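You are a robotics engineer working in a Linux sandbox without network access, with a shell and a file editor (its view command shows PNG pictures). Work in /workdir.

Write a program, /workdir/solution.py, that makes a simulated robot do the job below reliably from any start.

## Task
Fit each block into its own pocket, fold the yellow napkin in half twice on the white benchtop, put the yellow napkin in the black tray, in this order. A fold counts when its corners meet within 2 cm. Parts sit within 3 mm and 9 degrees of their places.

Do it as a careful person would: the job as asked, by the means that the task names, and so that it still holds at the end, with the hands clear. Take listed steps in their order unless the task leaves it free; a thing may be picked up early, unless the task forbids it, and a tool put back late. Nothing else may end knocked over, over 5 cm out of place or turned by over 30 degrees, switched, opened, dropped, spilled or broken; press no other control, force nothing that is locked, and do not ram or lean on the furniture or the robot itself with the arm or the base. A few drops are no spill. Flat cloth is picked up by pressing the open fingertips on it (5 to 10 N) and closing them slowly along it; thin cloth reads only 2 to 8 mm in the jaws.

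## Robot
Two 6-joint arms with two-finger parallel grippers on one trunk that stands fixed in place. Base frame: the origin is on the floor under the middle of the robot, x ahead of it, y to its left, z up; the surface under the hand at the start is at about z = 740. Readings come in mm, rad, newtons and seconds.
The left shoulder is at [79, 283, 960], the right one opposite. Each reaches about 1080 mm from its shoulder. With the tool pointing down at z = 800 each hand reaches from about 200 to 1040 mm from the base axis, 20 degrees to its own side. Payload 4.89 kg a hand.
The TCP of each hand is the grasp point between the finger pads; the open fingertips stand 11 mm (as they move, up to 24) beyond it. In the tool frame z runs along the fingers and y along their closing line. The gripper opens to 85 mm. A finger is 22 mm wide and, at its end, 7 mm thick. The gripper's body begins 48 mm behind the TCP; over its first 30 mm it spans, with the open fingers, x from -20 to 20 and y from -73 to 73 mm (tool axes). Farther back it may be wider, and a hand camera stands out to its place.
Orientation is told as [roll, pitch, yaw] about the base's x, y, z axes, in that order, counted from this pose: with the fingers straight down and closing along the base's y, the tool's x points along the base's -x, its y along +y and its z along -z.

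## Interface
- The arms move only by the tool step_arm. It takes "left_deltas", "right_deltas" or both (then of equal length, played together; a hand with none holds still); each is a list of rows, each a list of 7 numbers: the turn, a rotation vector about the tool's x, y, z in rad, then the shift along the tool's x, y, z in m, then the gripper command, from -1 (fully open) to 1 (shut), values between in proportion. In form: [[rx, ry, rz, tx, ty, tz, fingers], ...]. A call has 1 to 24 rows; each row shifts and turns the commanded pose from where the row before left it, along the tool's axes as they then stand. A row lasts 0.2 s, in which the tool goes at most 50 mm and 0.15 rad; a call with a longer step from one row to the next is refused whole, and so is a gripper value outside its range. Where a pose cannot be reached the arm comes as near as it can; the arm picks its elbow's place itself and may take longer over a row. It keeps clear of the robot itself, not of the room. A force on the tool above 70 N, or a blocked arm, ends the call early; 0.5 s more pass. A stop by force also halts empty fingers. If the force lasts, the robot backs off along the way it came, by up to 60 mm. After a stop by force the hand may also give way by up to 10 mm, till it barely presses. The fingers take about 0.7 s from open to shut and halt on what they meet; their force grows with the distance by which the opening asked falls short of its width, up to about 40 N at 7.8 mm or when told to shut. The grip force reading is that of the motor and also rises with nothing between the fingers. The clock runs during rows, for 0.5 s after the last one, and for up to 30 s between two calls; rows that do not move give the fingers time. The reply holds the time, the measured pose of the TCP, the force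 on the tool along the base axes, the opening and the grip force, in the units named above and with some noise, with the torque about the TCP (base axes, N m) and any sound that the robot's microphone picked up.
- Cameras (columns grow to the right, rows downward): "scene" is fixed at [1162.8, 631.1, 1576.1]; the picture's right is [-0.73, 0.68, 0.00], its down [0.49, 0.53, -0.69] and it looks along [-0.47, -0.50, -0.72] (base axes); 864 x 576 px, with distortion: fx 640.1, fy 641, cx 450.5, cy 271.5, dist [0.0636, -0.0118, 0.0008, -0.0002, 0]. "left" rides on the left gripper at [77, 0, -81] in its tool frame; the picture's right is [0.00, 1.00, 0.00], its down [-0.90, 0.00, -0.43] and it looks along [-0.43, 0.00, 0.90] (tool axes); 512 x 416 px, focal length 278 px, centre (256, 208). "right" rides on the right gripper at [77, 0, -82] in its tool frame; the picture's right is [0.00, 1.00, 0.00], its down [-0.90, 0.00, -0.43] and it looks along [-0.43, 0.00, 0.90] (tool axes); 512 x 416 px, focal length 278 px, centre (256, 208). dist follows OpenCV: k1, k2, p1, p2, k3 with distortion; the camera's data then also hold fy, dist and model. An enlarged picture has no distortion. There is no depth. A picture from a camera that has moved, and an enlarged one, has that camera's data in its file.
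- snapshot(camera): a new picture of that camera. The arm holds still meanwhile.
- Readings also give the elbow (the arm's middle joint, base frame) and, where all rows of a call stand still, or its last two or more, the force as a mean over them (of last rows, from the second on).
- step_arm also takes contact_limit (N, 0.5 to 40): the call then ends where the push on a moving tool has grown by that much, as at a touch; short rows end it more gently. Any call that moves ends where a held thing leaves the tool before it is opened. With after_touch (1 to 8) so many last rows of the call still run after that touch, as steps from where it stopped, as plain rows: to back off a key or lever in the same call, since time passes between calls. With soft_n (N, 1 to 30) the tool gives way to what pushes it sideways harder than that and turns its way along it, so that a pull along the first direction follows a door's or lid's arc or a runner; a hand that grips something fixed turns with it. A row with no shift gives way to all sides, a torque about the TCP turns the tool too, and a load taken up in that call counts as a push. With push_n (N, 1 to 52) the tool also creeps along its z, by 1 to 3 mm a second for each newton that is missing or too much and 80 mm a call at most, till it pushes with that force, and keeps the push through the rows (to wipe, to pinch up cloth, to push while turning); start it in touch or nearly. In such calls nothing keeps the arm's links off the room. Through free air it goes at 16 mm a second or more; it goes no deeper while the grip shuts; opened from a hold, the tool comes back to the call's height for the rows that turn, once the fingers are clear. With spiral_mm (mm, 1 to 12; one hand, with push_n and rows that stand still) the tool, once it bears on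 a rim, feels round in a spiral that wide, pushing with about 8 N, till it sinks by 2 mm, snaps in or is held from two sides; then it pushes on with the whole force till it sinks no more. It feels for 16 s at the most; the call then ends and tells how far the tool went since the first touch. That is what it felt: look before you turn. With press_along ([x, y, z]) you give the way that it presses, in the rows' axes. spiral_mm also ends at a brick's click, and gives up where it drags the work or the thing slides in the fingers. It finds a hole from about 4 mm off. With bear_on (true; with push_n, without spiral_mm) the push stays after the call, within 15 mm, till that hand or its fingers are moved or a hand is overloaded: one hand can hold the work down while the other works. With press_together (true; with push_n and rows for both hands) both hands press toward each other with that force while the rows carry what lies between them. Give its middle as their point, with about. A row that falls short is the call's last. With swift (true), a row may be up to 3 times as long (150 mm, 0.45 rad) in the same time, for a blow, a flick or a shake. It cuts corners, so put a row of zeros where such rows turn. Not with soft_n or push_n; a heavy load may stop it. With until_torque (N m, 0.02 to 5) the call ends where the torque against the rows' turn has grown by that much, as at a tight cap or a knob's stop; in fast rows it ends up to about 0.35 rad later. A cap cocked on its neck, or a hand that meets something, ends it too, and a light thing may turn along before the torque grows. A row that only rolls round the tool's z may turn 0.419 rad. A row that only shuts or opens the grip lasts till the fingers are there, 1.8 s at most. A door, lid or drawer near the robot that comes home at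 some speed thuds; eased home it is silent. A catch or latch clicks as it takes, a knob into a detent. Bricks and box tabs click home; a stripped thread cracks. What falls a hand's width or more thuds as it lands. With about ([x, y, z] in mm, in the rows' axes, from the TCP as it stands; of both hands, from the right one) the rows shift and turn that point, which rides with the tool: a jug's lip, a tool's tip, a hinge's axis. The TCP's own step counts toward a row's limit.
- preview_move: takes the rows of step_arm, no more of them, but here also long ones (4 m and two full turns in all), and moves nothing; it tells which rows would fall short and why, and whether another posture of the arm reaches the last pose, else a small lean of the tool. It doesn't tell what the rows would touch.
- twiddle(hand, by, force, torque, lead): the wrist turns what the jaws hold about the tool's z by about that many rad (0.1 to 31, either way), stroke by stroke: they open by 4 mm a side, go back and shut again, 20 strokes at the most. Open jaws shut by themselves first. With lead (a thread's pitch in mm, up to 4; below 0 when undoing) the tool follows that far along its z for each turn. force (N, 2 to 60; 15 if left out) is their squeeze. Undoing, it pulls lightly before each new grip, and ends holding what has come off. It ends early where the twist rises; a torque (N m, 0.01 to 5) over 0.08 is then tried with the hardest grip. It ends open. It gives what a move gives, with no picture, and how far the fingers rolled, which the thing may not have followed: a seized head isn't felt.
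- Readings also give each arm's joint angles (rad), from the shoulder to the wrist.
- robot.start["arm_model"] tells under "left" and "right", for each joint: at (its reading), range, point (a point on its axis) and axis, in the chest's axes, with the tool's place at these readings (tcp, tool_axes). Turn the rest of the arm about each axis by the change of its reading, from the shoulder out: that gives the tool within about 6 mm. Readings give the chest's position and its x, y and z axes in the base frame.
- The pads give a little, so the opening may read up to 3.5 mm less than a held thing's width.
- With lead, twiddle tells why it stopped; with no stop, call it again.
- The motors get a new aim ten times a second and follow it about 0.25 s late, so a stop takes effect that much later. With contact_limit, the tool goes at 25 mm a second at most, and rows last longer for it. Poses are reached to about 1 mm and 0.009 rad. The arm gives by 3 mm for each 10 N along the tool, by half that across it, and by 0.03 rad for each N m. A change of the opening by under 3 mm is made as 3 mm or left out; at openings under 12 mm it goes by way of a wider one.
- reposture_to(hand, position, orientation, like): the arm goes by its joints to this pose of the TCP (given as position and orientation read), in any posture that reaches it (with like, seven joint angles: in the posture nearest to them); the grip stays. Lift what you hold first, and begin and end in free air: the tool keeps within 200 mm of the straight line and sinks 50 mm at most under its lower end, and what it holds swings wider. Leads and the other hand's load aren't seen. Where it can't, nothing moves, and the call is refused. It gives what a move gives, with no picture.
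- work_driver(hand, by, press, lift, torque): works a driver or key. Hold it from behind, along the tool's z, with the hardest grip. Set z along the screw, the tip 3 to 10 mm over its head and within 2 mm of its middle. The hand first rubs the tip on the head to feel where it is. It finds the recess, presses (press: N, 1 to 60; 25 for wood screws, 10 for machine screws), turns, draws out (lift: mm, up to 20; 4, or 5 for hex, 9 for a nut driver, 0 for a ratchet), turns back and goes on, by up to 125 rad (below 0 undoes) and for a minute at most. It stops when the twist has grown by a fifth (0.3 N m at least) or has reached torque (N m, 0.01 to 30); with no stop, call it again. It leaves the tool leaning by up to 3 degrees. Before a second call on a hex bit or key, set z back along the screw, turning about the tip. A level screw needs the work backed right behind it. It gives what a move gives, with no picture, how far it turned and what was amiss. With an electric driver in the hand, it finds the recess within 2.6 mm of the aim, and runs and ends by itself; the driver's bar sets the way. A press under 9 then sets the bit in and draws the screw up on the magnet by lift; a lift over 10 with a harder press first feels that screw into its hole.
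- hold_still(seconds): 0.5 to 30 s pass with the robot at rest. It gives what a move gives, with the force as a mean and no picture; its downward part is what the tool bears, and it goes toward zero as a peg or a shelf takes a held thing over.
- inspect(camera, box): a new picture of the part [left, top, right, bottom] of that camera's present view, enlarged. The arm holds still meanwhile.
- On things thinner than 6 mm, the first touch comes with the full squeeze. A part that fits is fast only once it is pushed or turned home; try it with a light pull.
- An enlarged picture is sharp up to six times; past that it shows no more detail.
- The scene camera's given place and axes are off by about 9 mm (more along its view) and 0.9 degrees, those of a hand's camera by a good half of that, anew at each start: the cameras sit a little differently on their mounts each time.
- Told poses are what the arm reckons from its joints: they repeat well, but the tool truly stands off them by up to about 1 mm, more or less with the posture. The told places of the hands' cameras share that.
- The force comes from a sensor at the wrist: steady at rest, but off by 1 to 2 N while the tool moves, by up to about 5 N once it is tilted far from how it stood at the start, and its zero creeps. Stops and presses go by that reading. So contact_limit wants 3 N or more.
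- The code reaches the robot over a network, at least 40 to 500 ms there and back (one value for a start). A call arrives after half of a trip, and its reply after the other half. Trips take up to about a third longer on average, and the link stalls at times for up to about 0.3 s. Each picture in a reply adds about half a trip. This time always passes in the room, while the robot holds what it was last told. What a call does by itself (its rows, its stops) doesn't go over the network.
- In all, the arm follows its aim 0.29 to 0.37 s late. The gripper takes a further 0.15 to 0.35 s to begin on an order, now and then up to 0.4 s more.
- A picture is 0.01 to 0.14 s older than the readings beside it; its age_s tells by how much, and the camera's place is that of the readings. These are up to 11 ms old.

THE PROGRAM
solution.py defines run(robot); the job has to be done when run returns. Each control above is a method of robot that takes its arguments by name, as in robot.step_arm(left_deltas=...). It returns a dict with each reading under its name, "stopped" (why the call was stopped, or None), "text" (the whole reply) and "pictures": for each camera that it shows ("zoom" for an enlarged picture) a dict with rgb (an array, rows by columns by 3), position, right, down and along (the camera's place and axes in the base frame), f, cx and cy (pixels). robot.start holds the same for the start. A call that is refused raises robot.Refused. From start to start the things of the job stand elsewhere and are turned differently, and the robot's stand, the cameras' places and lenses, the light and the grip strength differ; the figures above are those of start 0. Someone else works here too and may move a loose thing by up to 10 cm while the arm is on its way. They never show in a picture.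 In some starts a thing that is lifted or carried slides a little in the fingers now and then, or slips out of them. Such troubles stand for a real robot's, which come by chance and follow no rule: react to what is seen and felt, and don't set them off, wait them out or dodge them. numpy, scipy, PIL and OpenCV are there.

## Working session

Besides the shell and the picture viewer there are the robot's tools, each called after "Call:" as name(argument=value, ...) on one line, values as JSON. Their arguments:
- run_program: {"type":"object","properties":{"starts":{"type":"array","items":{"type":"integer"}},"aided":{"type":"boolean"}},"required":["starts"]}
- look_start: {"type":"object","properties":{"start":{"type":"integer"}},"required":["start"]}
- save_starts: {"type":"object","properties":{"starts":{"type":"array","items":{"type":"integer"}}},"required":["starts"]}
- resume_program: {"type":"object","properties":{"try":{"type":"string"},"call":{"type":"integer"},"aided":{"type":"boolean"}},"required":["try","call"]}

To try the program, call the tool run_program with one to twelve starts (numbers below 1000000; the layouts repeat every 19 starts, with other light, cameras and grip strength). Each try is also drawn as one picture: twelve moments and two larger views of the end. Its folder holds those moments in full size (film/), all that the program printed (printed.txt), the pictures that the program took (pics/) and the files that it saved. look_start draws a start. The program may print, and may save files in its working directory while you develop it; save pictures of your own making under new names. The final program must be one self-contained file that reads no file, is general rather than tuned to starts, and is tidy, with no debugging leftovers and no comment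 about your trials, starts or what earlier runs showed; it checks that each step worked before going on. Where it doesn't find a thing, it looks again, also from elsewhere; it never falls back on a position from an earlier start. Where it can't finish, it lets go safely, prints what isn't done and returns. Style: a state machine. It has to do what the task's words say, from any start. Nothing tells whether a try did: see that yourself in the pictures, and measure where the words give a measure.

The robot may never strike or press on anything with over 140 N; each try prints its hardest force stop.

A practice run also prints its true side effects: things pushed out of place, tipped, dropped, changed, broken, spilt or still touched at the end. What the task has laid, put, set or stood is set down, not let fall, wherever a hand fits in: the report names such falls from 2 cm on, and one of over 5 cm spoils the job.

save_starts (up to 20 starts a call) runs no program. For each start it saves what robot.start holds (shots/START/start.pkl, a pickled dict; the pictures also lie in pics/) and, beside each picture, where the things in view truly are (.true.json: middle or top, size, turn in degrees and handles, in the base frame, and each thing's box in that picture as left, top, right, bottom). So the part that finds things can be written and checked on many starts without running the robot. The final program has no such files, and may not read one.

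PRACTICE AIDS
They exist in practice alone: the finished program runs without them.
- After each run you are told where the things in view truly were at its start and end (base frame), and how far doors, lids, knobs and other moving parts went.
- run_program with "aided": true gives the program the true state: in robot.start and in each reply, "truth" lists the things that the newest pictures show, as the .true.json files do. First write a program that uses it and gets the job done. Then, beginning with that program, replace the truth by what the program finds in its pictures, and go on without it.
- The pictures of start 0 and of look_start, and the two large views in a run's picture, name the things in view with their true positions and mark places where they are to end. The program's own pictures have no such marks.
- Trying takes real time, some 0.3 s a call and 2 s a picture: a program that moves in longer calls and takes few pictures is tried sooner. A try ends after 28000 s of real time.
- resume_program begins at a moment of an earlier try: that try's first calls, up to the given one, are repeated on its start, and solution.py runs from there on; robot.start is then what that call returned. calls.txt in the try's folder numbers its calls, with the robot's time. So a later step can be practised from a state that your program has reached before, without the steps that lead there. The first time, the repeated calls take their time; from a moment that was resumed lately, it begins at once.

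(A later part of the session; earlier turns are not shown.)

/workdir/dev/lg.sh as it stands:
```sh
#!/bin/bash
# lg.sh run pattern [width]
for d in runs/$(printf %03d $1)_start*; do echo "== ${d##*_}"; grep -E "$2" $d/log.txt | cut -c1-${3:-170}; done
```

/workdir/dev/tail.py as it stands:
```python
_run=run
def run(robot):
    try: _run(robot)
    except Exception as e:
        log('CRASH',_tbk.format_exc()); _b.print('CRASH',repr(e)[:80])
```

Call:
resume_program(try="011_start15", call=296, aided=true)

```text
start 15: the program ran to its end; ended at 597 s after 33 calls; force stops 0; side effects: none; picture: runs/019_start15/film.png
truly, at the start (base frame, mm): block board middle [955.0, 77.0, 750.0], turned 40.0 degrees; square block middle [925.0, 253.0, 761.0], turned 166.0 degrees; round block middle [708.0, 32.0, 761.0], turned -103.0 degrees; hexagonal block middle [652.0, -49.0, 761.0], turned -45.0 degrees; triangular block middle [817.0, 362.0, 761.0], turned 133.0 degrees; oblong block middle [677.0, 112.0, 761.0], turned -30.0 degrees; half-round block middle [810.0, 13.0, 761.0], turned -86.0 degrees; pentagonal block middle [741.0, 303.0, 761.0], turned 18.0 degrees; oval block middle [792.0, 108.0, 761.0], turned -159.0 degrees; trapezoid block middle [647.0, 395.0, 761.0], turned -75.0 degrees; yellow napkin middle [818.0, -199.0, 760.0], its own corners [[808.0, -108.0, 741.0], [742.0, -179.0, 741.0], [819.0, -292.0, 741.0], [905.0, -139.0, 741.0]], 27% lying open; white benchtop top [925.0, -150.0, 740.0], turned -90.0 degrees; kit tray top [770.0, -485.0, 744.0], turned -90.0 degrees; black tray middle [770.0, -485.0, 755.0], turned -90.0 degrees
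truly, at the end (base frame, mm): block board middle [955.0, 77.0, 750.0], turned 40.0 degrees; square block middle [877.0, 84.0, 768.0], turned 129.0 degrees; round block middle [919.0, 119.0, 768.0], turned -95.0 degrees; hexagonal block middle [962.0, 155.0, 768.0], turned -21.0 degrees; triangular block middle [910.0, 37.0, 768.0], turned 160.0 degrees; oblong block middle [955.0, 77.0, 768.0], turned 39.0 degrees; half-round block middle [997.0, 114.0, 768.0], turned 40.0 degrees; pentagonal block middle [948.0, 0.0, 768.0], turned -33.0 degrees; oval block middle [990.0, 34.0, 768.0], turned -141.0 degrees; trapezoid block middle [1034.0, 69.0, 768.0], turned 40.0 degrees; yellow napkin middle [708.0, -179.0, 745.0], its own corners [[778.0, -54.0, 748.0], [765.0, -37.0, 741.0], [807.0, -325.0, 741.0], [788.0, -315.0, 743.0]], 47% lying open; white benchtop top [925.0, -150.0, 740.0], turned -90.0 degrees; kit tray top [770.0, -485.0, 744.0], turned -90.0 degrees; black tray middle [770.0, -485.0, 755.0], turned -90.0 degrees
```

```bash
cd /workdir; dev/lg.sh 19 "TRIAL|UNDONE|CRASH|Trouble" 280; python3 dev/sh.py 4 450 19_15 p x
```

```text
== start15
[11 564s/71] TRIAL p0 [799.0, -333.0] deep 55 t 3.3 F 8 z0 1.59 -> jaws ((12.6, 12.6, [5, 1, 2, 2], 32.5), [3, 0, 1, 42]) 12.6 False moved [[2, -3, -1], [1, -3, 0], [-47, 1, 1], [-46, 2, 0]] lifted [4, 1, 1, 81]
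[25 591s/150] TRIAL p1 [809.0, -87.0] deep 55 t 3.3 F 8 z0 1.59 -> jaws ((3.7, 3.7, [7, 1, 1, 4], 36.7), [46, 36, 1, 4]) 3.3 False moved [[-44, 0, 2], [-6, 7, 0], [0, 0, 0], [0, 0, -1]] lifted [86, 76, 1, 3]
```

View /workdir/v/a.png

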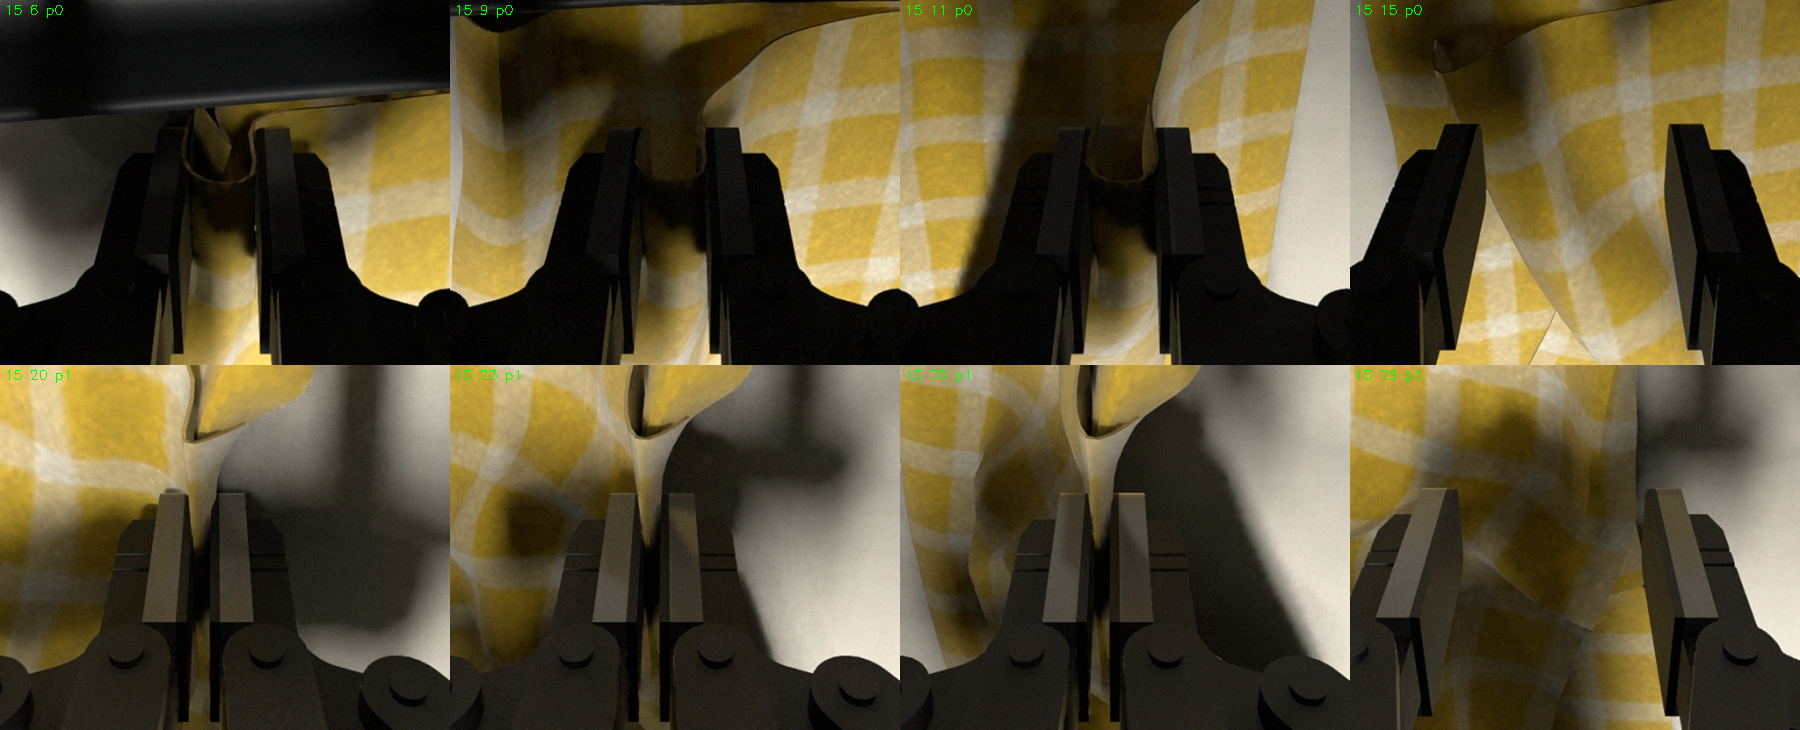

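```bash
cd /workdir && wc -l src/*.py dev/*.py && cat mk.sh
```

```text
   483 src/p1_core.py
    78 src/p2_parts.py
   350 src/p3_sight.py
   103 src/p4_grips.py
   186 src/p5_napkin_sight.py
   193 src/p6_survey.py
   178 src/p7_blocks.py
   240 src/p8_napkin.py
   126 src/p9_job.py
    24 dev/common.py
    37 dev/e1.py
    28 dev/e2.py
    45 dev/e3.py
    78 dev/hooks.py
    41 dev/mini.py
    11 dev/moves.py
    46 dev/n1.py
    16 dev/n2.py
    16 dev/nh.py
    28 dev/res.py
    15 dev/resume.py
    22 dev/sh.py
    17 dev/show.py
    27 dev/smoke.py
    33 dev/t1.py
    14 dev/t2.py
    21 dev/t3.py
    32 dev/t4.py
    23 dev/t5.py
    19 dev/t6.py
    21 dev/t7.py
    11 dev/t8.py
    30 dev/t9.py
     5 dev/tail.py
    10 dev/u1.py
    18 dev/u2.py
    28 dev/u3.py
    12 dev/u3b.py
     7 dev/u4.py
     8 dev/u5.py
    10 dev/u6.py
    13 dev/u7.py
     7 dev/v1.py
    14 dev/v2.py
    19 dev/v3.py
    21 dev/v4.py
    29 dev/v5.py
    28 dev/w1.py
     5 dev/w2.py
     5 dev/x1.py
   101 dev/xh.py
  2932 total
#!/bin/bash
cd /workdir; cat src/p*.py dev/hooks.py "$@" dev/tail.py > solution.py; python3 -m py_compile solution.py && python3 dev/smoke.py
```

```bash
cd /workdir && cat src/p1_core.py
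```

```text
"""Fit nine blocks into their pockets, fold the napkin twice and lay it in the tray.

Lengths are in mm, angles in rad, and places in the robot's base frame.
"""
from collections import namedtuple
from enum import Enum, auto

import cv2
import numpy as np
from scipy import ndimage
from scipy.optimize import least_squares
from scipy.spatial.transform import Rotation

# ---------------------------------------------------------------- geometry

UP = np.array([0.0, 0.0, 1.0])
FINGERS_DOWN = np.diag([-1.0, 1.0, -1.0])
BENCH_Z = 740.0


class Trouble(Exception):
    """A step did not work out; the text says what was seen or felt."""


def wrap(angle):
    return (angle + np.pi) % (2 * np.pi) - np.pi


def length(v):
    return np.linalg.norm(v, axis=-1)


def unit(v):
    v = np.asarray(v, float)
    return v / np.maximum(length(v), 1e-9)[..., None]


def heading(v):
    return float(np.arctan2(v[1], v[0]))


def towards(angle):
    return np.array([np.cos(angle), np.sin(angle)])


def left_of(v):
    return np.stack([-v[..., 1], v[..., 0]], -1)


def at_height(xy, z):
    xy = np.asarray(xy, float)[..., :2]
    return np.concatenate([xy, np.full(xy.shape[:-1] + (1,), float(z))], -1)


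def turn(yaw=0.0, pitch=0.0, roll=0.0):
    cy, sy, cp, sp, cr, sr = (f(a) for a in (yaw, pitch, roll) for f in (np.cos, np.sin))
    return np.array([[cy * cp, cy * sp * sr - sy * cr, cy * sp * cr + sy * sr],
                     [sy * cp, sy * sp * sr + cy * cr, sy * sp * cr - cy * sr],
                     [-sp, cp * sr, cp * cr]])


def spin(rotvec):
    return cv2.Rodrigues(np.asarray(rotvec, float))[0]


def rotvec_of(axes):
    return Rotation.from_matrix(axes).as_rotvec()


class Frame:
    """A rigid placement: origin p and axes R (as columns)."""

    def __init__(self, p, R=None):
        self.p = np.array(p, float)
        self.R = np.eye(3) if R is None else np.array(R, float)

    def __matmul__(self, other):
        return Frame(self.p + self.R @ other.p, self.R @ other.R)

    def inverse(self):
        return Frame(-self.R.T @ self.p, self.R.T)

    def carry(self, points):
        return np.asarray(points, float) @ self.R.T + self.p

    def local(self, points):
        return (np.asarray(points, float) - self.p) @ self.R

    def shifted(self, by):
        return Frame(self.p + by, self.R)

    def raised(self, by):
        return self.shifted(by * UP)

    def backed(self, by):
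        return self.shifted(-by * self.R[:, 2])

    @property
    def yaw(self):
        return heading(self.R[:, 0])

    @property
    def lean(self):
        return float(np.arccos(np.clip(abs(self.R[2, 2]), 0, 1)))


def tool_pose(p, yaw=0.0, pitch=0.0, roll=0.0):
    return Frame(p, turn(yaw, pitch, roll) @ FINGERS_DOWN)


def tool_angles(pose):
    m = pose.R @ FINGERS_DOWN
    return np.array([np.arctan2(m[1, 0], m[0, 0]), -np.arcsin(np.clip(m[2, 0], -1, 1)),
                     np.arctan2(m[2, 1], m[2, 2])])


def outside_by(polygon, points):
    """Signed distance of points from a convex, anticlockwise polygon (a lower bound outside)."""
    normals = -left_of(unit(np.roll(polygon, -1, 0) - polygon))
    return (points @ normals.T - (polygon * normals).sum(1)).max(-1)


def hull_of(points):
    return cv2.convexHull(np.float32(points))[:, 0].astype(float)


# ---------------------------------------------------------------- cameras

class Picture:
    """An image with its camera; `fix` corrects the told camera place, in the camera's own axes."""

    def __init__(self, data, fix=None):
        self.rgb = np.asarray(data["rgb"])
        axes = np.column_stack([data["right"], data["down"], data["along"]])
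        u, _, vt = np.linalg.svd(axes)
        self.told = Frame(data["position"], u @ vt)
        self.camera = self.told if fix is None else self.told @ fix
        self.f = np.array([data["f"], data.get("fy", data["f"])], float)
        self.centre = np.array([data["cx"], data["cy"]], float) - 0.5
        self.size = np.array(self.rgb.shape[1::-1])
        if np.any(data.get("dist", 0)):
            matrix = np.array([[self.f[0], 0, self.centre[0]], [0, self.f[1], self.centre[1]], [0, 0, 1]])
            self.rgb = cv2.undistort(self.rgb, matrix, np.asarray(data["dist"], float))
        self.hand = np.zeros(self.rgb.shape[:2], bool)
        self.tool = None

    def pixels(self, points, camera=None):
        q = (camera or self.camera).local(points)
        return self.centre + self.f * q[..., :2] / np.maximum(q[..., 2:], 1.0)

    def rays(self, pixels):
        q = (np.asarray(pixels, float) - self.centre) / self.f
        return unit(at_height(q, 1.0) @ self.camera.R.T)

    def on_level(self, pixels, z):
        d = self.rays(pixels)
        return self.camera.p + d * (z - self.camera.p[2]) / np.minimum(d[..., 2:], -1e-3)

    def scale_at(self, point):
        """Pixels to the mm at a point."""
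        return self.f[0] / max(self.camera.local(point)[2], 1.0)

    def shows(self, pixels, margin=2):
        inside = ((pixels >= margin) & (pixels <= self.size - 1 - margin)).all(-1)
        ij = np.clip(np.round(pixels), 0, self.size - 1).astype(int)
        return inside & ~self.hand[ij[..., 1], ij[..., 0]]

    def outline_mask(self, points):
        mask = np.zeros(self.rgb.shape[:2], np.uint8)
        hull = hull_of(np.clip(self.pixels(points), -4000, 4000))
        cv2.fillConvexPoly(mask, np.int32(np.round(hull * 8)), 1, shift=3)
        return mask > 0


def sample(image, pixels):
    """Bilinear samples of an image at an array of (column, row) places."""
    pixels = np.float32(pixels)
    flat = pixels.reshape(-1, 2)
    grid = np.resize(flat, (len(flat) // 1000 + 1, 1000, 2))
    values = cv2.remap(image, grid, None, cv2.INTER_LINEAR, borderMode=cv2.BORDER_REPLICATE)
    return values.reshape((-1,) + image.shape[2:])[:len(flat)].reshape(pixels.shape[:-1] + image.shape[2:])


# ---------------------------------------------------------------- the robot

FULL_OPENING = 85.0
ROW_TURN = 0.14
ROW_SHIFT = 46.0
TRAVEL_Z = BENCH_Z + 125
HAND_BALLS = np.array([(0, y, z, r) for y, z, r in ((22, 8, 16), (34, -25, 22), (36, -62, 32)) for y in (-y, y)]
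                      + [(0, 0, -100, 45), (0, 0, -150, 45), (0, 0, -195, 45), (80, 0, -88, 36), (-48, 0, -110, 34)])

Posture = namedtuple("Posture", "azimuth stretch twist across wrist")


def tip_reach(opening):
    """How far the fingertips stand beyond the TCP."""
    return 24.0 - 13.0 * (opening / FULL_OPENING) ** 2


def box_corners(x, y, z):
    return np.array([(a, b, c) for a in x for b in y for c in z], float)


def hand_boxes(opening):
    """Finger pads, finger links, body and camera as (x, y, z) ranges in the tool frame."""
    tip, pad = tip_reach(opening), opening / 2
    boxes = [((-38, 38), (-45, 45), (-150, -60)), ((-20, 20), (-66, 66), (-80, -42)),
             ((55, 105), (-24, 24), (-110, -62)), ((-70, -35), (-30, 30), (-140, -80))]
    for s in (-1, 1):
        boxes.append(((-11, 11), (s * pad, s * (pad + 8)), (tip - 38, tip)))
        boxes.append(((-14, 14), (s * pad, s * (pad + 28)), (-45, tip - 36)))
    return boxes


class Arm:
    """One arm: its reach, its readings and its camera's mount."""

    def __init__(self, name, start):
        model = start["arm_model"][name]
        points = np.array(model["point"], float)
        axes = np.array(model["axis"], float)
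        tcp = np.array(model["tcp"], float)
        across = unit(axes[1])

        def in_plane(v):
            return float(length(v - (v @ across) * across))

        self.name = name
        self.side = 1 if name == "left" else -1
        self.base = np.array(start["chest position"], float) + at_height(points[0], points[1][2])
        self.upper, self.fore = in_plane(points[3] - points[1]), in_plane(points[4] - points[3])
        self.span = self.upper + self.fore
        self.offset = abs(float((tcp - points[0]) @ across))
        self.wrist = abs(float((points[6] - points[5]) @ axes[5]))
        self.hand_length = abs(float((tcp - points[5]) @ axes[6]))
        self.twist_limit = float(model["range"][6][1])
        self.read(start)
        self.order = self.opening
        self.mount = self.pose.inverse() @ Picture(start["pictures"][name]).told
        self.fix = Frame([0, 0, 0])

    def read(self, reply):
        roll, pitch, yaw = reply[self.name + "_orientation"]
        self.pose = tool_pose(reply[self.name + "_position"], yaw, pitch, roll)
        self.opening = float(reply[self.name + "_gripper_width"])
        self.force = np.array(reply.get(self.name + "_mean force", reply[self.name + "_force"]), float)

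    def posture(self, pose):
        """The arm plane's azimuth, the stretch from shoulder to wrist, the last joint's angle, the
        fingers' part across the arm plane and the place of the middle wrist joint."""
        z = pose.R[:, 2]
        w = pose.p - self.hand_length * z - self.base
        azimuth = heading(w) + self.side * np.arcsin(min(1.0, self.offset / max(np.hypot(w[0], w[1]), 1.0)))
        c, s = np.cos(azimuth), np.sin(azimuth)
        u = unit([-z[2] * c, -z[2] * s, z[0] * c + z[1] * s])
        w = w - self.wrist * u
        twist = -wrap(np.pi - np.arctan2(u @ pose.R[:, 1], u @ pose.R[:, 0]))
        return Posture(azimuth, np.hypot(w[0] * c + w[1] * s, w[2]), twist, z[1] * c - z[0] * s, self.base + w)

    def slack(self, pose):
        """How much farther the arm could stretch; below zero where the pose is out of reach."""
        posture = self.posture(pose)
        if abs(posture.twist) > self.twist_limit - 0.04 or abs(posture.across) > 0.9 or posture.stretch < 150:
            return -1000.0
        return self.span - posture.stretch

    def bulk(self, pose):
        """Balls (x, y, z, radius) that enclose the hand, the wrist and the forearm."""
        posture = self.posture(pose)
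        out = at_height(towards(posture.azimuth), 0)
        root = posture.wrist + self.side * self.offset * np.cross(UP, out)
        rise = np.arctan2((root - self.base)[2], (root - self.base) @ out)
        rise += np.arccos(np.clip((self.upper ** 2 + posture.stretch ** 2 - self.fore ** 2)
                                  / (2 * self.upper * posture.stretch), -1, 1))
        elbow = self.base + self.upper * (np.cos(rise) * out + np.sin(rise) * UP)
        joints = [pose.backed(self.hand_length).p, posture.wrist, root, elbow]
        links = np.vstack([np.linspace(a, b, n) for a, b, n in zip(joints, joints[1:], (3, 4, 9))])
        return np.vstack([np.c_[pose.carry(HAND_BALLS[:, :3]), HAND_BALLS[:, 3]], np.c_[links, np.full(16, 56)]])

    def ground_room(self, pose):
        """How far the wrist and the forearm keep above the things on the bench."""
        links = self.bulk(pose)[len(HAND_BALLS):]
        return float((links[:, 2] - links[:, 3]).min() - BENCH_Z - 50)

    def leaning_out(self, pose, pivot):
        """The pose, leant about a point toward the shoulder as little as it takes to reach it."""
        axis = np.cross(at_height(towards(self.posture(pose).azimuth), 0), UP)
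        for lean in np.arange(0, 1.3, 0.05):
            leant = Frame(pivot, spin(lean * axis)) @ pose.shifted(-pivot)
            if self.posture(leant).stretch < self.span - 15:
                break
        return leant

    def facing(self, target, distance, yaw=None):
        """A pose from which the camera has a good view of a target."""
        yaw = self.posture(tool_pose(target)).azimuth if yaw is None else yaw
        return self.leaning_out(tool_pose(target, yaw).backed(distance), np.asarray(target, float))

    def reaches(self, *poses, margin=6.0):
        return all(self.slack(pose) >= margin for pose in poses)

    def angles(self, pose):
        """Yaw, pitch and roll, with the yaw counted so that the wrist never winds past its stop."""
        posture, angles = self.posture(pose), tool_angles(pose)
        angles[0] = posture.azimuth + posture.twist + wrap(angles[0] - posture.azimuth - posture.twist)
        return angles

    def drawn_in(self, pose):
        """The pose, drawn toward the shoulder as far as it takes to reach it."""
        inward = at_height(unit((self.base - pose.p)[:2]), 0)
        for _ in range(60):
            excess = self.posture(pose).stretch - self.span + 5
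            if excess <= 0:
                break
            pose = pose.shifted(inward * max(excess, 1.0))
        return pose

    def between(self, a, b, fractions):
        first, last = self.angles(a), self.angles(b)
        return [self.drawn_in(tool_pose(a.p + (b.p - a.p) * t, *(first + (last - first) * t)))
                for t in fractions]

    def rows_needed(self, a, b, step):
        return max(length(b.p - a.p) / step, length(self.angles(b) - self.angles(a)) / ROW_TURN)

    def row(self, a, b):
        step = a.inverse() @ b
        fingers = np.clip(1 - 2 * self.order / FULL_OPENING, -1, 1)
        return [float(v) for v in (*rotvec_of(step.R), *(step.p / 1000), fingers)]

    def still(self):
        return self.row(self.pose, self.pose)

    def hand_mask(self, picture):
        """Where this hand's own fingers show in its camera's picture."""
        mask = np.zeros(picture.rgb.shape[:2], bool)
        for x, y, z in hand_boxes(self.opening)[4:]:
            grown = [(min(r) - 1.5, max(r) + 1.5) for r in (x, y, z)]
            mask |= picture.outline_mask(picture.tool.carry(box_corners(*grown)))
        for x, y, z in [((-20, 20), (-75, 75), (-70, -36))]:
            mask |= picture.outline_mask(picture.tool.carry(box_corners(x, y, z)))
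        return mask


class Rig:
    """The robot's controls, in terms of poses and pictures."""

    def __init__(self, robot):
        self.robot = robot
        self.left, self.right = self.arms = [Arm(name, robot.start) for name in ("left", "right")]
        self.lens = {name: Picture(data) for name, data in robot.start["pictures"].items()}
        self.reply = robot.start

    def other(self, arm):
        return self.right if arm is self.left else self.left

    def arm_gap(self, poses):
        """The room between the two arms, with one or both at the given poses."""
        a, b = (arm.bulk(poses.get(arm, arm.pose)) for arm in self.arms)
        return float((length(a[:, None, :3] - b[:, :3]) - a[:, None, 3] - b[:, 3]).min())

    def call(self, control, **arguments):
        try:
            reply = getattr(self.robot, control)(**arguments)
        except self.robot.Refused as refusal:
            raise Trouble(f"{control} was refused: {refusal}") from None
        if "left_position" in reply:
            self.reply = reply
            for arm in self.arms:
                arm.read(reply)
        return reply

    def play(self, rows, **options):
        """Play rows for one or both hands; gives the reason of a stop, or None."""
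        for first in range(0, len(next(iter(rows.values()))), 24):
            part = {arm.name + "_deltas": own[first:first + 24] for arm, own in rows.items()}
            reply = self.call("step_arm", **part, **options)
            if reply["stopped"]:
                return reply["stopped"]
        return None

    def plan_rows(self, paths, step):
        """Rows through each hand's way points; the hands pass their way points together."""
        here = {arm: arm.pose for arm in paths}
        rows = {arm: [] for arm in paths}
        steps = np.broadcast_to(step, len(next(iter(paths.values()))))
        for goals, step in zip(zip(*paths.values()), steps):
            legs = dict(zip(paths, goals))
            count = max(1, int(np.ceil(max(a.rows_needed(here[a], g, step) for a, g in legs.items()))))
            for _ in range(30):
                fractions = np.arange(1, count + 1) / count
                poses = {a: [here[a]] + a.between(here[a], g, fractions) for a, g in legs.items()}
                new = {a: [a.row(p, q) for p, q in zip(own, own[1:])] for a, own in poses.items()}
                every = np.vstack(list(new.values()))
                if length(every[:, :3]).max() < 0.149 and length(every[:, 3:6]).max() < 0.0495:
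                    break
                count += 1 + count // 5
            for arm in paths:
                rows[arm] += new[arm]
                here[arm] = poses[arm][-1]
        return rows

    def move(self, paths, step=ROW_SHIFT, rest=0, **options):
        """Move through way points at `step` mm a row; gives the reason of a stop, or None."""
        rows = self.plan_rows(paths, step)
        return self.play({arm: own + [arm.still()] * rest for arm, own in rows.items()}, **options)

    def go(self, paths, step=ROW_SHIFT, rest=0):
        """A move through free air that has to arrive."""
        stop = self.move(paths, step, rest)
        for arm, path in paths.items():
            miss = length(arm.pose.p - arm.drawn_in(path[-1]).p)
            if stop or miss > 20:
                raise Trouble(f"the {arm.name} hand ended {miss:.0f} mm short ({stop or 'out of reach'})")

    def crossing(self, arm, goal, height):
        """Way points that rise to a safe height, cross over and come down on the goal."""
        return [arm.pose.raised(max(0.0, height - arm.pose.p[2])),
                goal.raised(max(0.0, height - goal.p[2])), goal]

    def park(self, arm):
        self.travel(arm, tool_pose((380, arm.side * 540, 1050)))

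    def clear_way(self, paths):
        """Whether the arms keep apart along these way points."""
        here = {arm: arm.pose for arm in paths}
        for goals in zip(*paths.values()):
            legs = {arm: arm.between(here[arm], goal, (0.25, 0.5, 0.75, 1)) for arm, goal in zip(paths, goals)}
            if any(self.arm_gap(dict(zip(legs, poses))) < 5 for poses in zip(*legs.values())):
                return False
            here = dict(zip(paths, goals))
        return True

    def travel(self, arm, goal, height=TRAVEL_Z):
        """Take one hand to a pose over everything on the bench; the other one makes way if it has to."""
        path = self.crossing(arm, goal, height)
        if not self.clear_way({arm: path}):
            other = self.other(arm)
            aside = other.pose.shifted((0, other.side * 150, 0))
            self.go({other: self.crossing(other, aside, height)[:2] + [tool_pose((380, other.side * 540, 1050))]})
        self.go({arm: path}, rest=1)

    def travel_both(self, goals, height=TRAVEL_Z):
        paths = {arm: self.crossing(arm, goal, height) for arm, goal in goals.items()}
        if not self.clear_way(paths):
            paths = {arm: self.crossing(arm, goal.shifted((0, arm.side * 120, 0)), height)[:2] + paths[arm][1:]
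                     for arm, goal in goals.items()}
        self.go(paths)

    def set_fingers(self, openings, rest=1):
        for arm, opening in openings.items():
            arm.order = opening
        self.play({arm: [arm.still()] * (1 + rest) for arm in openings})

    def view(self, arm, points=None):
        """A picture from a hand's camera, enlarged on some points if they are given."""
        if points is None:
            data = self.call("snapshot", camera=arm.name)["pictures"][arm.name]
        else:
            box = self.box_round(self.lens[arm.name], arm.pose @ arm.mount @ arm.fix, points)
            data = self.call("inspect", camera=arm.name, box=box)["pictures"]["zoom"]
        picture = Picture(data, arm.fix)
        picture.tool = picture.told @ arm.mount.inverse()
        picture.hand = arm.hand_mask(picture)
        return picture

    def overview(self, points=None):
        """A picture from the fixed camera, enlarged on some points if they are given."""
        if points is None:
            return Picture(self.call("snapshot", camera="scene")["pictures"]["scene"])
        box = self.box_round(self.lens["scene"], self.lens["scene"].camera, points)
        return Picture(self.call("inspect", camera="scene", box=box)["pictures"]["zoom"])

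    @staticmethod
    def box_round(lens, camera, points):
        pixels = np.clip(lens.pixels(points, camera), 0, lens.size)
        low, high = pixels.min(0), pixels.max(0)
        half = lens.size * np.clip(((high - low) / lens.size).max(), 1 / 6, 1) / 2
        middle = np.clip((low + high) / 2, half, lens.size - half)
        return [int(round(v)) for v in (*(middle - half), *(middle + half))]
```

```bash
cd /workdir && cat src/p8_napkin.py
```

```text
# ---------------------------------------------------------------- handling the napkin

PINCH_OPENING = 38.0
PINCH_INSET = 18.0
PINCH_FORCE = 7.0
FINGER_HALF = 11.0
ACROSS = -np.pi / 2
OPT = dict(wipe=35, release=4, swings=(0, 0.4, -0.4, 0.8, -0.8), runup=105, opening=38.0)

Spot = namedtuple("Spot", "index place cornered worth")
Hold = namedtuple("Hold", "yaw pitch")
Station = namedtuple("Station", "middle line span height tilt", defaults=(0.0,))


def tips_at(place, height, yaw, pitch, opening=0.0):
    """The pose with the fingertips' lower edge at a height over a place on the bench."""
    tip = at_height(place, BENCH_Z + height + FINGER_HALF * abs(np.sin(pitch)))
    return tool_pose(tip, yaw, pitch).backed(tip_reach(opening))


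def tip_of(arm):
    return arm.pose.backed(-tip_reach(arm.opening)).p


def pinch_spots(cloth):
    """Places just inside the outline that are worth a pinch: the ends of hems and other points that stick out."""
    outline, count = cloth.outline, len(cloth.outline)
    inner = cloth.plan.places[cloth.depth >= PINCH_INSET]
    marks = [(int(length(outline - hem.points[end]).argmin()), cornered, 1.0)
             for hem in cloth.hems for end, cornered in zip((0, -1), hem.cornered)]
    bend = cloth.bends(10)
    peaks = np.flatnonzero((bend > 0.55) & (bend == ndimage.maximum_filter1d(bend, 15, mode="wrap")))
    marks += [(int(k), False, 0.5) for k in peaks]
    marks += [(k, False, -0.5) for k in range(0, count, 6)]
    spots = []
    for index, cornered, worth in sorted(marks, key=lambda mark: (-mark[1], -mark[2])):
        if all(min((index - s.index) % count, (s.index - index) % count) > 8 for s in spots):
            spots.append(Spot(index, inner[length(inner - outline[index]).argmin()], cornered, worth))
    return spots


def spreading_pairs(cloth, random, doubt):
    """Pairs of places to take the napkin by, the most promising first: far apart along one hem."""
    count = len(cloth.outline)
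    on_hem = np.zeros(count, bool)
    for hem in cloth.hems:
        on_hem[length(cloth.outline[:, None] - hem.points).argmin(0)] = True
    spots, pairs = pinch_spots(cloth), []
    luck = {spot.index: doubt * random.standard_normal() for spot in spots}
    for a in spots:
        for b in spots:
            arc = np.arange(a.index, a.index + (b.index - a.index) % count) % count
            chord = length(cloth.outline[a.index] - cloth.outline[b.index])
            if length(a.place - b.place) > 95 and len(arc) * OUTLINE_STEP < 1.35 * NAPKIN_SIDE:
                straight = chord / (len(arc) * OUTLINE_STEP)
                merit = min(chord, NAPKIN_SIDE) * (0.3 + 0.7 * on_hem[arc].mean()) * straight ** 1.5
                merit += 25 * (a.worth + b.worth) + 35 * (a.cornered + b.cornered) - 3 * max(0, chord - NAPKIN_SIDE - 15)
                pairs.append((merit + luck[a.index] + luck[b.index], a.place, b.place))
    return [pair[1:] for pair in sorted(pairs, key=lambda pair: -pair[0])]


class NapkinHands:
    """Both hands at work on the napkin. A station tells where they are: the middle between their
    fingertips, the heading of the line from the left one to the right one, their distance and height."""

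    def __init__(self, rig, scene):
        self.rig, self.scene = rig, scene
        self.holds = {}

    def lane(self):
        """The middle of the clearest square of bench within easy reach, for the napkin to lie on."""
        places = Plan((self.scene.front + 25 + NAPKIN_SIDE / 2, -400), (self.scene.front + 360, 300), 5.0).places
        beyond = np.abs(places[:, :, None] - self.scene.obstacles()[::3, :2]) - NAPKIN_SIDE / 2
        room = beyond.max(3).min(2)
        merit = np.minimum(room, 35) - 0.15 * np.abs(places[..., 0] - 600) - 0.04 * np.abs(places[..., 1])
        return places.reshape(-1, 2)[merit.argmax()]

    def poses(self, station, holds=None):
        poses = {}
        along = towards(station.line)
        for arm, hold in (holds or self.holds).items():
            pose = tips_at(station.middle - arm.side * along * station.span / 2, station.height, station.line + hold.yaw, hold.pitch)
            tip = pose.backed(-tip_reach(0)).p
            pose = Frame(tip, spin(station.tilt * at_height(along, 0))) @ pose.shifted(-tip)
            poses[arm] = arm.leaning_out(pose, tip)
        return poses

    def hold_options(self, arm, place, line, stations, swings):
        """The holds that a hand can take at a place and keep through some stations, with their costs and poses."""
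        obstacles = self.scene.obstacles()
        options = []
        for swing in swings:
            for flip in (0, np.pi):
                for pitch in (0, -0.2, 0.2, -0.38, 0.38, -0.52, 0.55):
                    hold = Hold((arm is self.rig.right) * np.pi + flip + swing, pitch)
                    pose = tips_at(place, 0, line + hold.yaw, pitch, PINCH_OPENING)
                    if not arm.reaches(pose, pose.raised(70)) or hand_room(pose.raised(5), PINCH_OPENING, obstacles, True) < 4:
                        continue
                    later = [self.poses(station, {arm: hold})[arm] for station in stations]
                    wound = [arm.angles(p)[0] - arm.angles(pose)[0] - wrap(s.line - line) for p, s in zip(later, stations)]
                    if arm.reaches(*later) and np.abs(wound).max() < 1.5:
                        options.append((abs(pitch) + 0.6 * abs(swing - swings[0]) + 0.1 * flip, hold, [pose] + later))
        return options

    def plan_pinch(self, places, stations, swings):
        """The cost of the easiest holds at a place for each hand, and those holds; None if there are none."""
        left, right = self.rig.arms
        line = heading(places[right] - places[left])
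        options = [self.hold_options(arm, places[arm], line, stations, swings) for arm in (left, right)]
        pairs = sorted(((a[0] + b[0] + 0.1 * (a[1].pitch != b[1].pitch), a, b) for a in options[0] for b in options[1]),
                       key=lambda pair: pair[0])
        for cost, a, b in pairs[:400]:
            if all(self.rig.arm_gap({left: p, right: q}) > 12 for p, q in zip(a[2], b[2])):
                return cost, {left: a[1], right: b[1]}
        return None

    def pinch(self, places, holds, line):
        """Press the open fingertips on the cloth and close them slowly along it."""
        rig, opening = self.rig, OPT['opening']
        poses = {arm: tips_at(places[arm], 0, line + hold.yaw, hold.pitch, opening) for arm, hold in holds.items()}
        for arm in holds:
            arm.order = opening
        if len(holds) == 2:
            rig.travel_both({arm: pose.raised(70) for arm, pose in poses.items()})
        else:
            rig.travel(*next((arm, pose.raised(70)) for arm, pose in poses.items()))
        rig.go({arm: [pose.raised(40)] for arm, pose in poses.items()}, step=20)
        self.holds = dict(holds)
        for pitch in {hold.pitch for hold in holds.values()}:
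            arms = [arm for arm in holds if holds[arm].pitch == pitch]
            for _ in range(3):
                touched = rig.move({arm: [poses[arm].raised(-8)] for arm in arms}, step=5, contact_limit=4)
                height = max(arm.pose.p[2] - poses[arm].p[2] for arm in arms)
                if height < 12 or max(arm.force[2] for arm in arms) > 3:
                    break
            if not touched or height > 16:
                raise Trouble(f"the fingertips came to rest {height:.0f} mm over the bench")
            rows = {arm: [] for arm in arms}
            for order in (opening, *np.arange(opening, 12.5, -6.25), 0):
                for arm in arms:
                    arm.order = order
                    rows[arm].append(arm.still())
            rig.play(rows, push_n=OPT.get("force", PINCH_FORCE), press_along=[float(v) for v in -poses[arms[0]].R[2]])
        self.check_held()
        rig.go({arm: [arm.pose.raised(20)] for arm in holds}, step=10)
        self.check_held()

    def check_held(self):
        for arm in self.holds:
            if not 0.5 < arm.opening < 12:
                raise Trouble(f"the {arm.name} jaws read {arm.opening:.1f} mm, which is not a pinch of cloth")

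    def station(self):
        a, b = (tip_of(arm) for arm in self.rig.arms)
        return Station((a + b)[:2] / 2, heading(b - a), float(length((b - a)[:2])), (a[2] + b[2]) / 2 - BENCH_Z)

    def paths(self, stations):
        poses = [self.poses(station) for station in stations]
        return {arm: [pose[arm] for pose in poses] for arm in self.holds}

    def carry(self, stations, step=25):
        self.rig.go(self.paths(stations), step)
        self.check_held()

    def draw_taut(self, station):
        """Move the hands apart till the cloth between them pulls; gives their distance."""
        def pull():
            return (self.rig.left.force - self.rig.right.force)[:2] @ towards(station.line) / 2

        slack = pull()
        for _ in range(3):
            stopped = self.rig.move(self.paths([station._replace(span=NAPKIN_SIDE + 20)]), 5, contact_limit=3.5)
            self.check_held()
            if not stopped or pull() - slack > 1.0:
                break
        return self.station().span

    def let_go(self, wipe=(0, 0)):
        """Open the fingers, stroke the pinched hem flat by a shift, and lift them."""
        arms, self.holds = list(self.holds), {}
        self.rig.set_fingers({arm: OPT['opening'] for arm in arms})
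        away = at_height(wipe, 0)
        self.rig.go({arm: [arm.pose.shifted(away).raised(z) for z in (tip_reach(arm.opening) - tip_reach(0), 40, 110)] for arm in arms},
                    step=(7, 14, 40))

    def trail(self, start, end, drop):
        """Lower hanging cloth on to the bench while drawing it toward the robot, and let go."""
        self.carry([start._replace(height=drop + 10), start._replace(middle=start.middle - (OPT['runup'] + 5, 0), height=drop - 50),
                    end._replace(middle=end.middle + (50, 0), height=40), end._replace(middle=end.middle + (20, 0), height=22)],
                   step=(20, 22, 22, 15))
        self.rig.move(self.paths([end]), 5, contact_limit=5)
        self.let_go((-OPT['wipe'], 0))

    def spread(self, pairs):
        """Take the napkin by two places, draw it taut between them, and lay it down by trailing it."""
        left, right = self.rig.arms
        lane = self.lane()
        start = Station(lane + (NAPKIN_SIDE / 2 + OPT['runup'], 0), ACROSS, 0, NAPKIN_SIDE + 25)
        end = Station(lane - (NAPKIN_SIDE / 2 - PINCH_INSET, 0), ACROSS, 0, OPT['release'])
        for a, b in pairs[:60]:
            span = max(length(a - b), 170)
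            plans = [(plan, places) for places in ({left: a, right: b}, {left: b, right: a})
                     if abs(wrap(heading(places[right] - places[left]) - ACROSS)) < 2.0
                     and (plan := self.plan_pinch(places, [s._replace(span=span) for s in (start, end)], OPT['swings']))]
            if plans:
                break
        else:
            raise Trouble("no part of the napkin can be pinched")
        (_, holds), places = min(plans, key=lambda entry: entry[0][0])
        self.pinch(places, holds, heading(places[right] - places[left]))
        here = self.station()
        here = here._replace(span=here.span - 10, height=200)
        turning = wrap(ACROSS - here.line)
        self.carry([here] + [Station(here.middle + (start.middle - here.middle) * t, here.line + turning * t, here.span,
                                     200 + (start.height - 200) * min(1, 2 * t)) for t in (0.25, 0.5, 0.75, 1)], step=30)
        span = min(self.draw_taut(start) - 10, NAPKIN_SIDE - 2 * PINCH_INSET + 10)
        drop = float(np.hypot(NAPKIN_SIDE - PINCH_INSET, 0.5 * max(0, NAPKIN_SIDE - 2 * PINCH_INSET - span)))
        self.trail(start._replace(span=span), end._replace(span=span), drop)

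    def lay_from_one_hand(self, arm):
        """Let the napkin hang from one hand, and trail it on to the bench."""
        lane, other = self.lane(), self.rig.other(arm)
        other.order = PINCH_OPENING
        self.rig.set_fingers({other: PINCH_OPENING})
        self.rig.go({other: [other.pose.raised(40).shifted((0, other.side * 80, 0))]})
        self.rig.park(other)
        yaw, pitch, _ = tool_angles(arm.pose)
        self.holds = {arm: Hold(yaw - ACROSS, self.holds[arm].pitch)}
        start = Station(lane + (NAPKIN_SIDE / 2 + 70, 0), ACROSS, 0, NAPKIN_SIDE + 60)
        self.carry([start._replace(middle=tip_of(arm)[:2], height=max(200, tip_of(arm)[2] - BENCH_Z)), start], step=30)
        self.trail(start, Station(lane - (NAPKIN_SIDE / 2 - PINCH_INSET, 0), ACROSS, 0, 8), start.height - 10)

    def put_down(self):
        """Set down whatever cloth the hands still hold, and lift them."""
        holding = [arm for arm in self.holds if 0.5 < arm.opening < 12]
        if holding and tip_of(holding[0])[2] > BENCH_Z + 60:
            self.lay_from_one_hand(holding[0])
        elif self.holds:
            self.rig.move({arm: [arm.pose.raised(BENCH_Z + 5 - tip_of(arm)[2])] for arm in holding or self.holds}, 5, contact_limit=4)
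            self.let_go()
```

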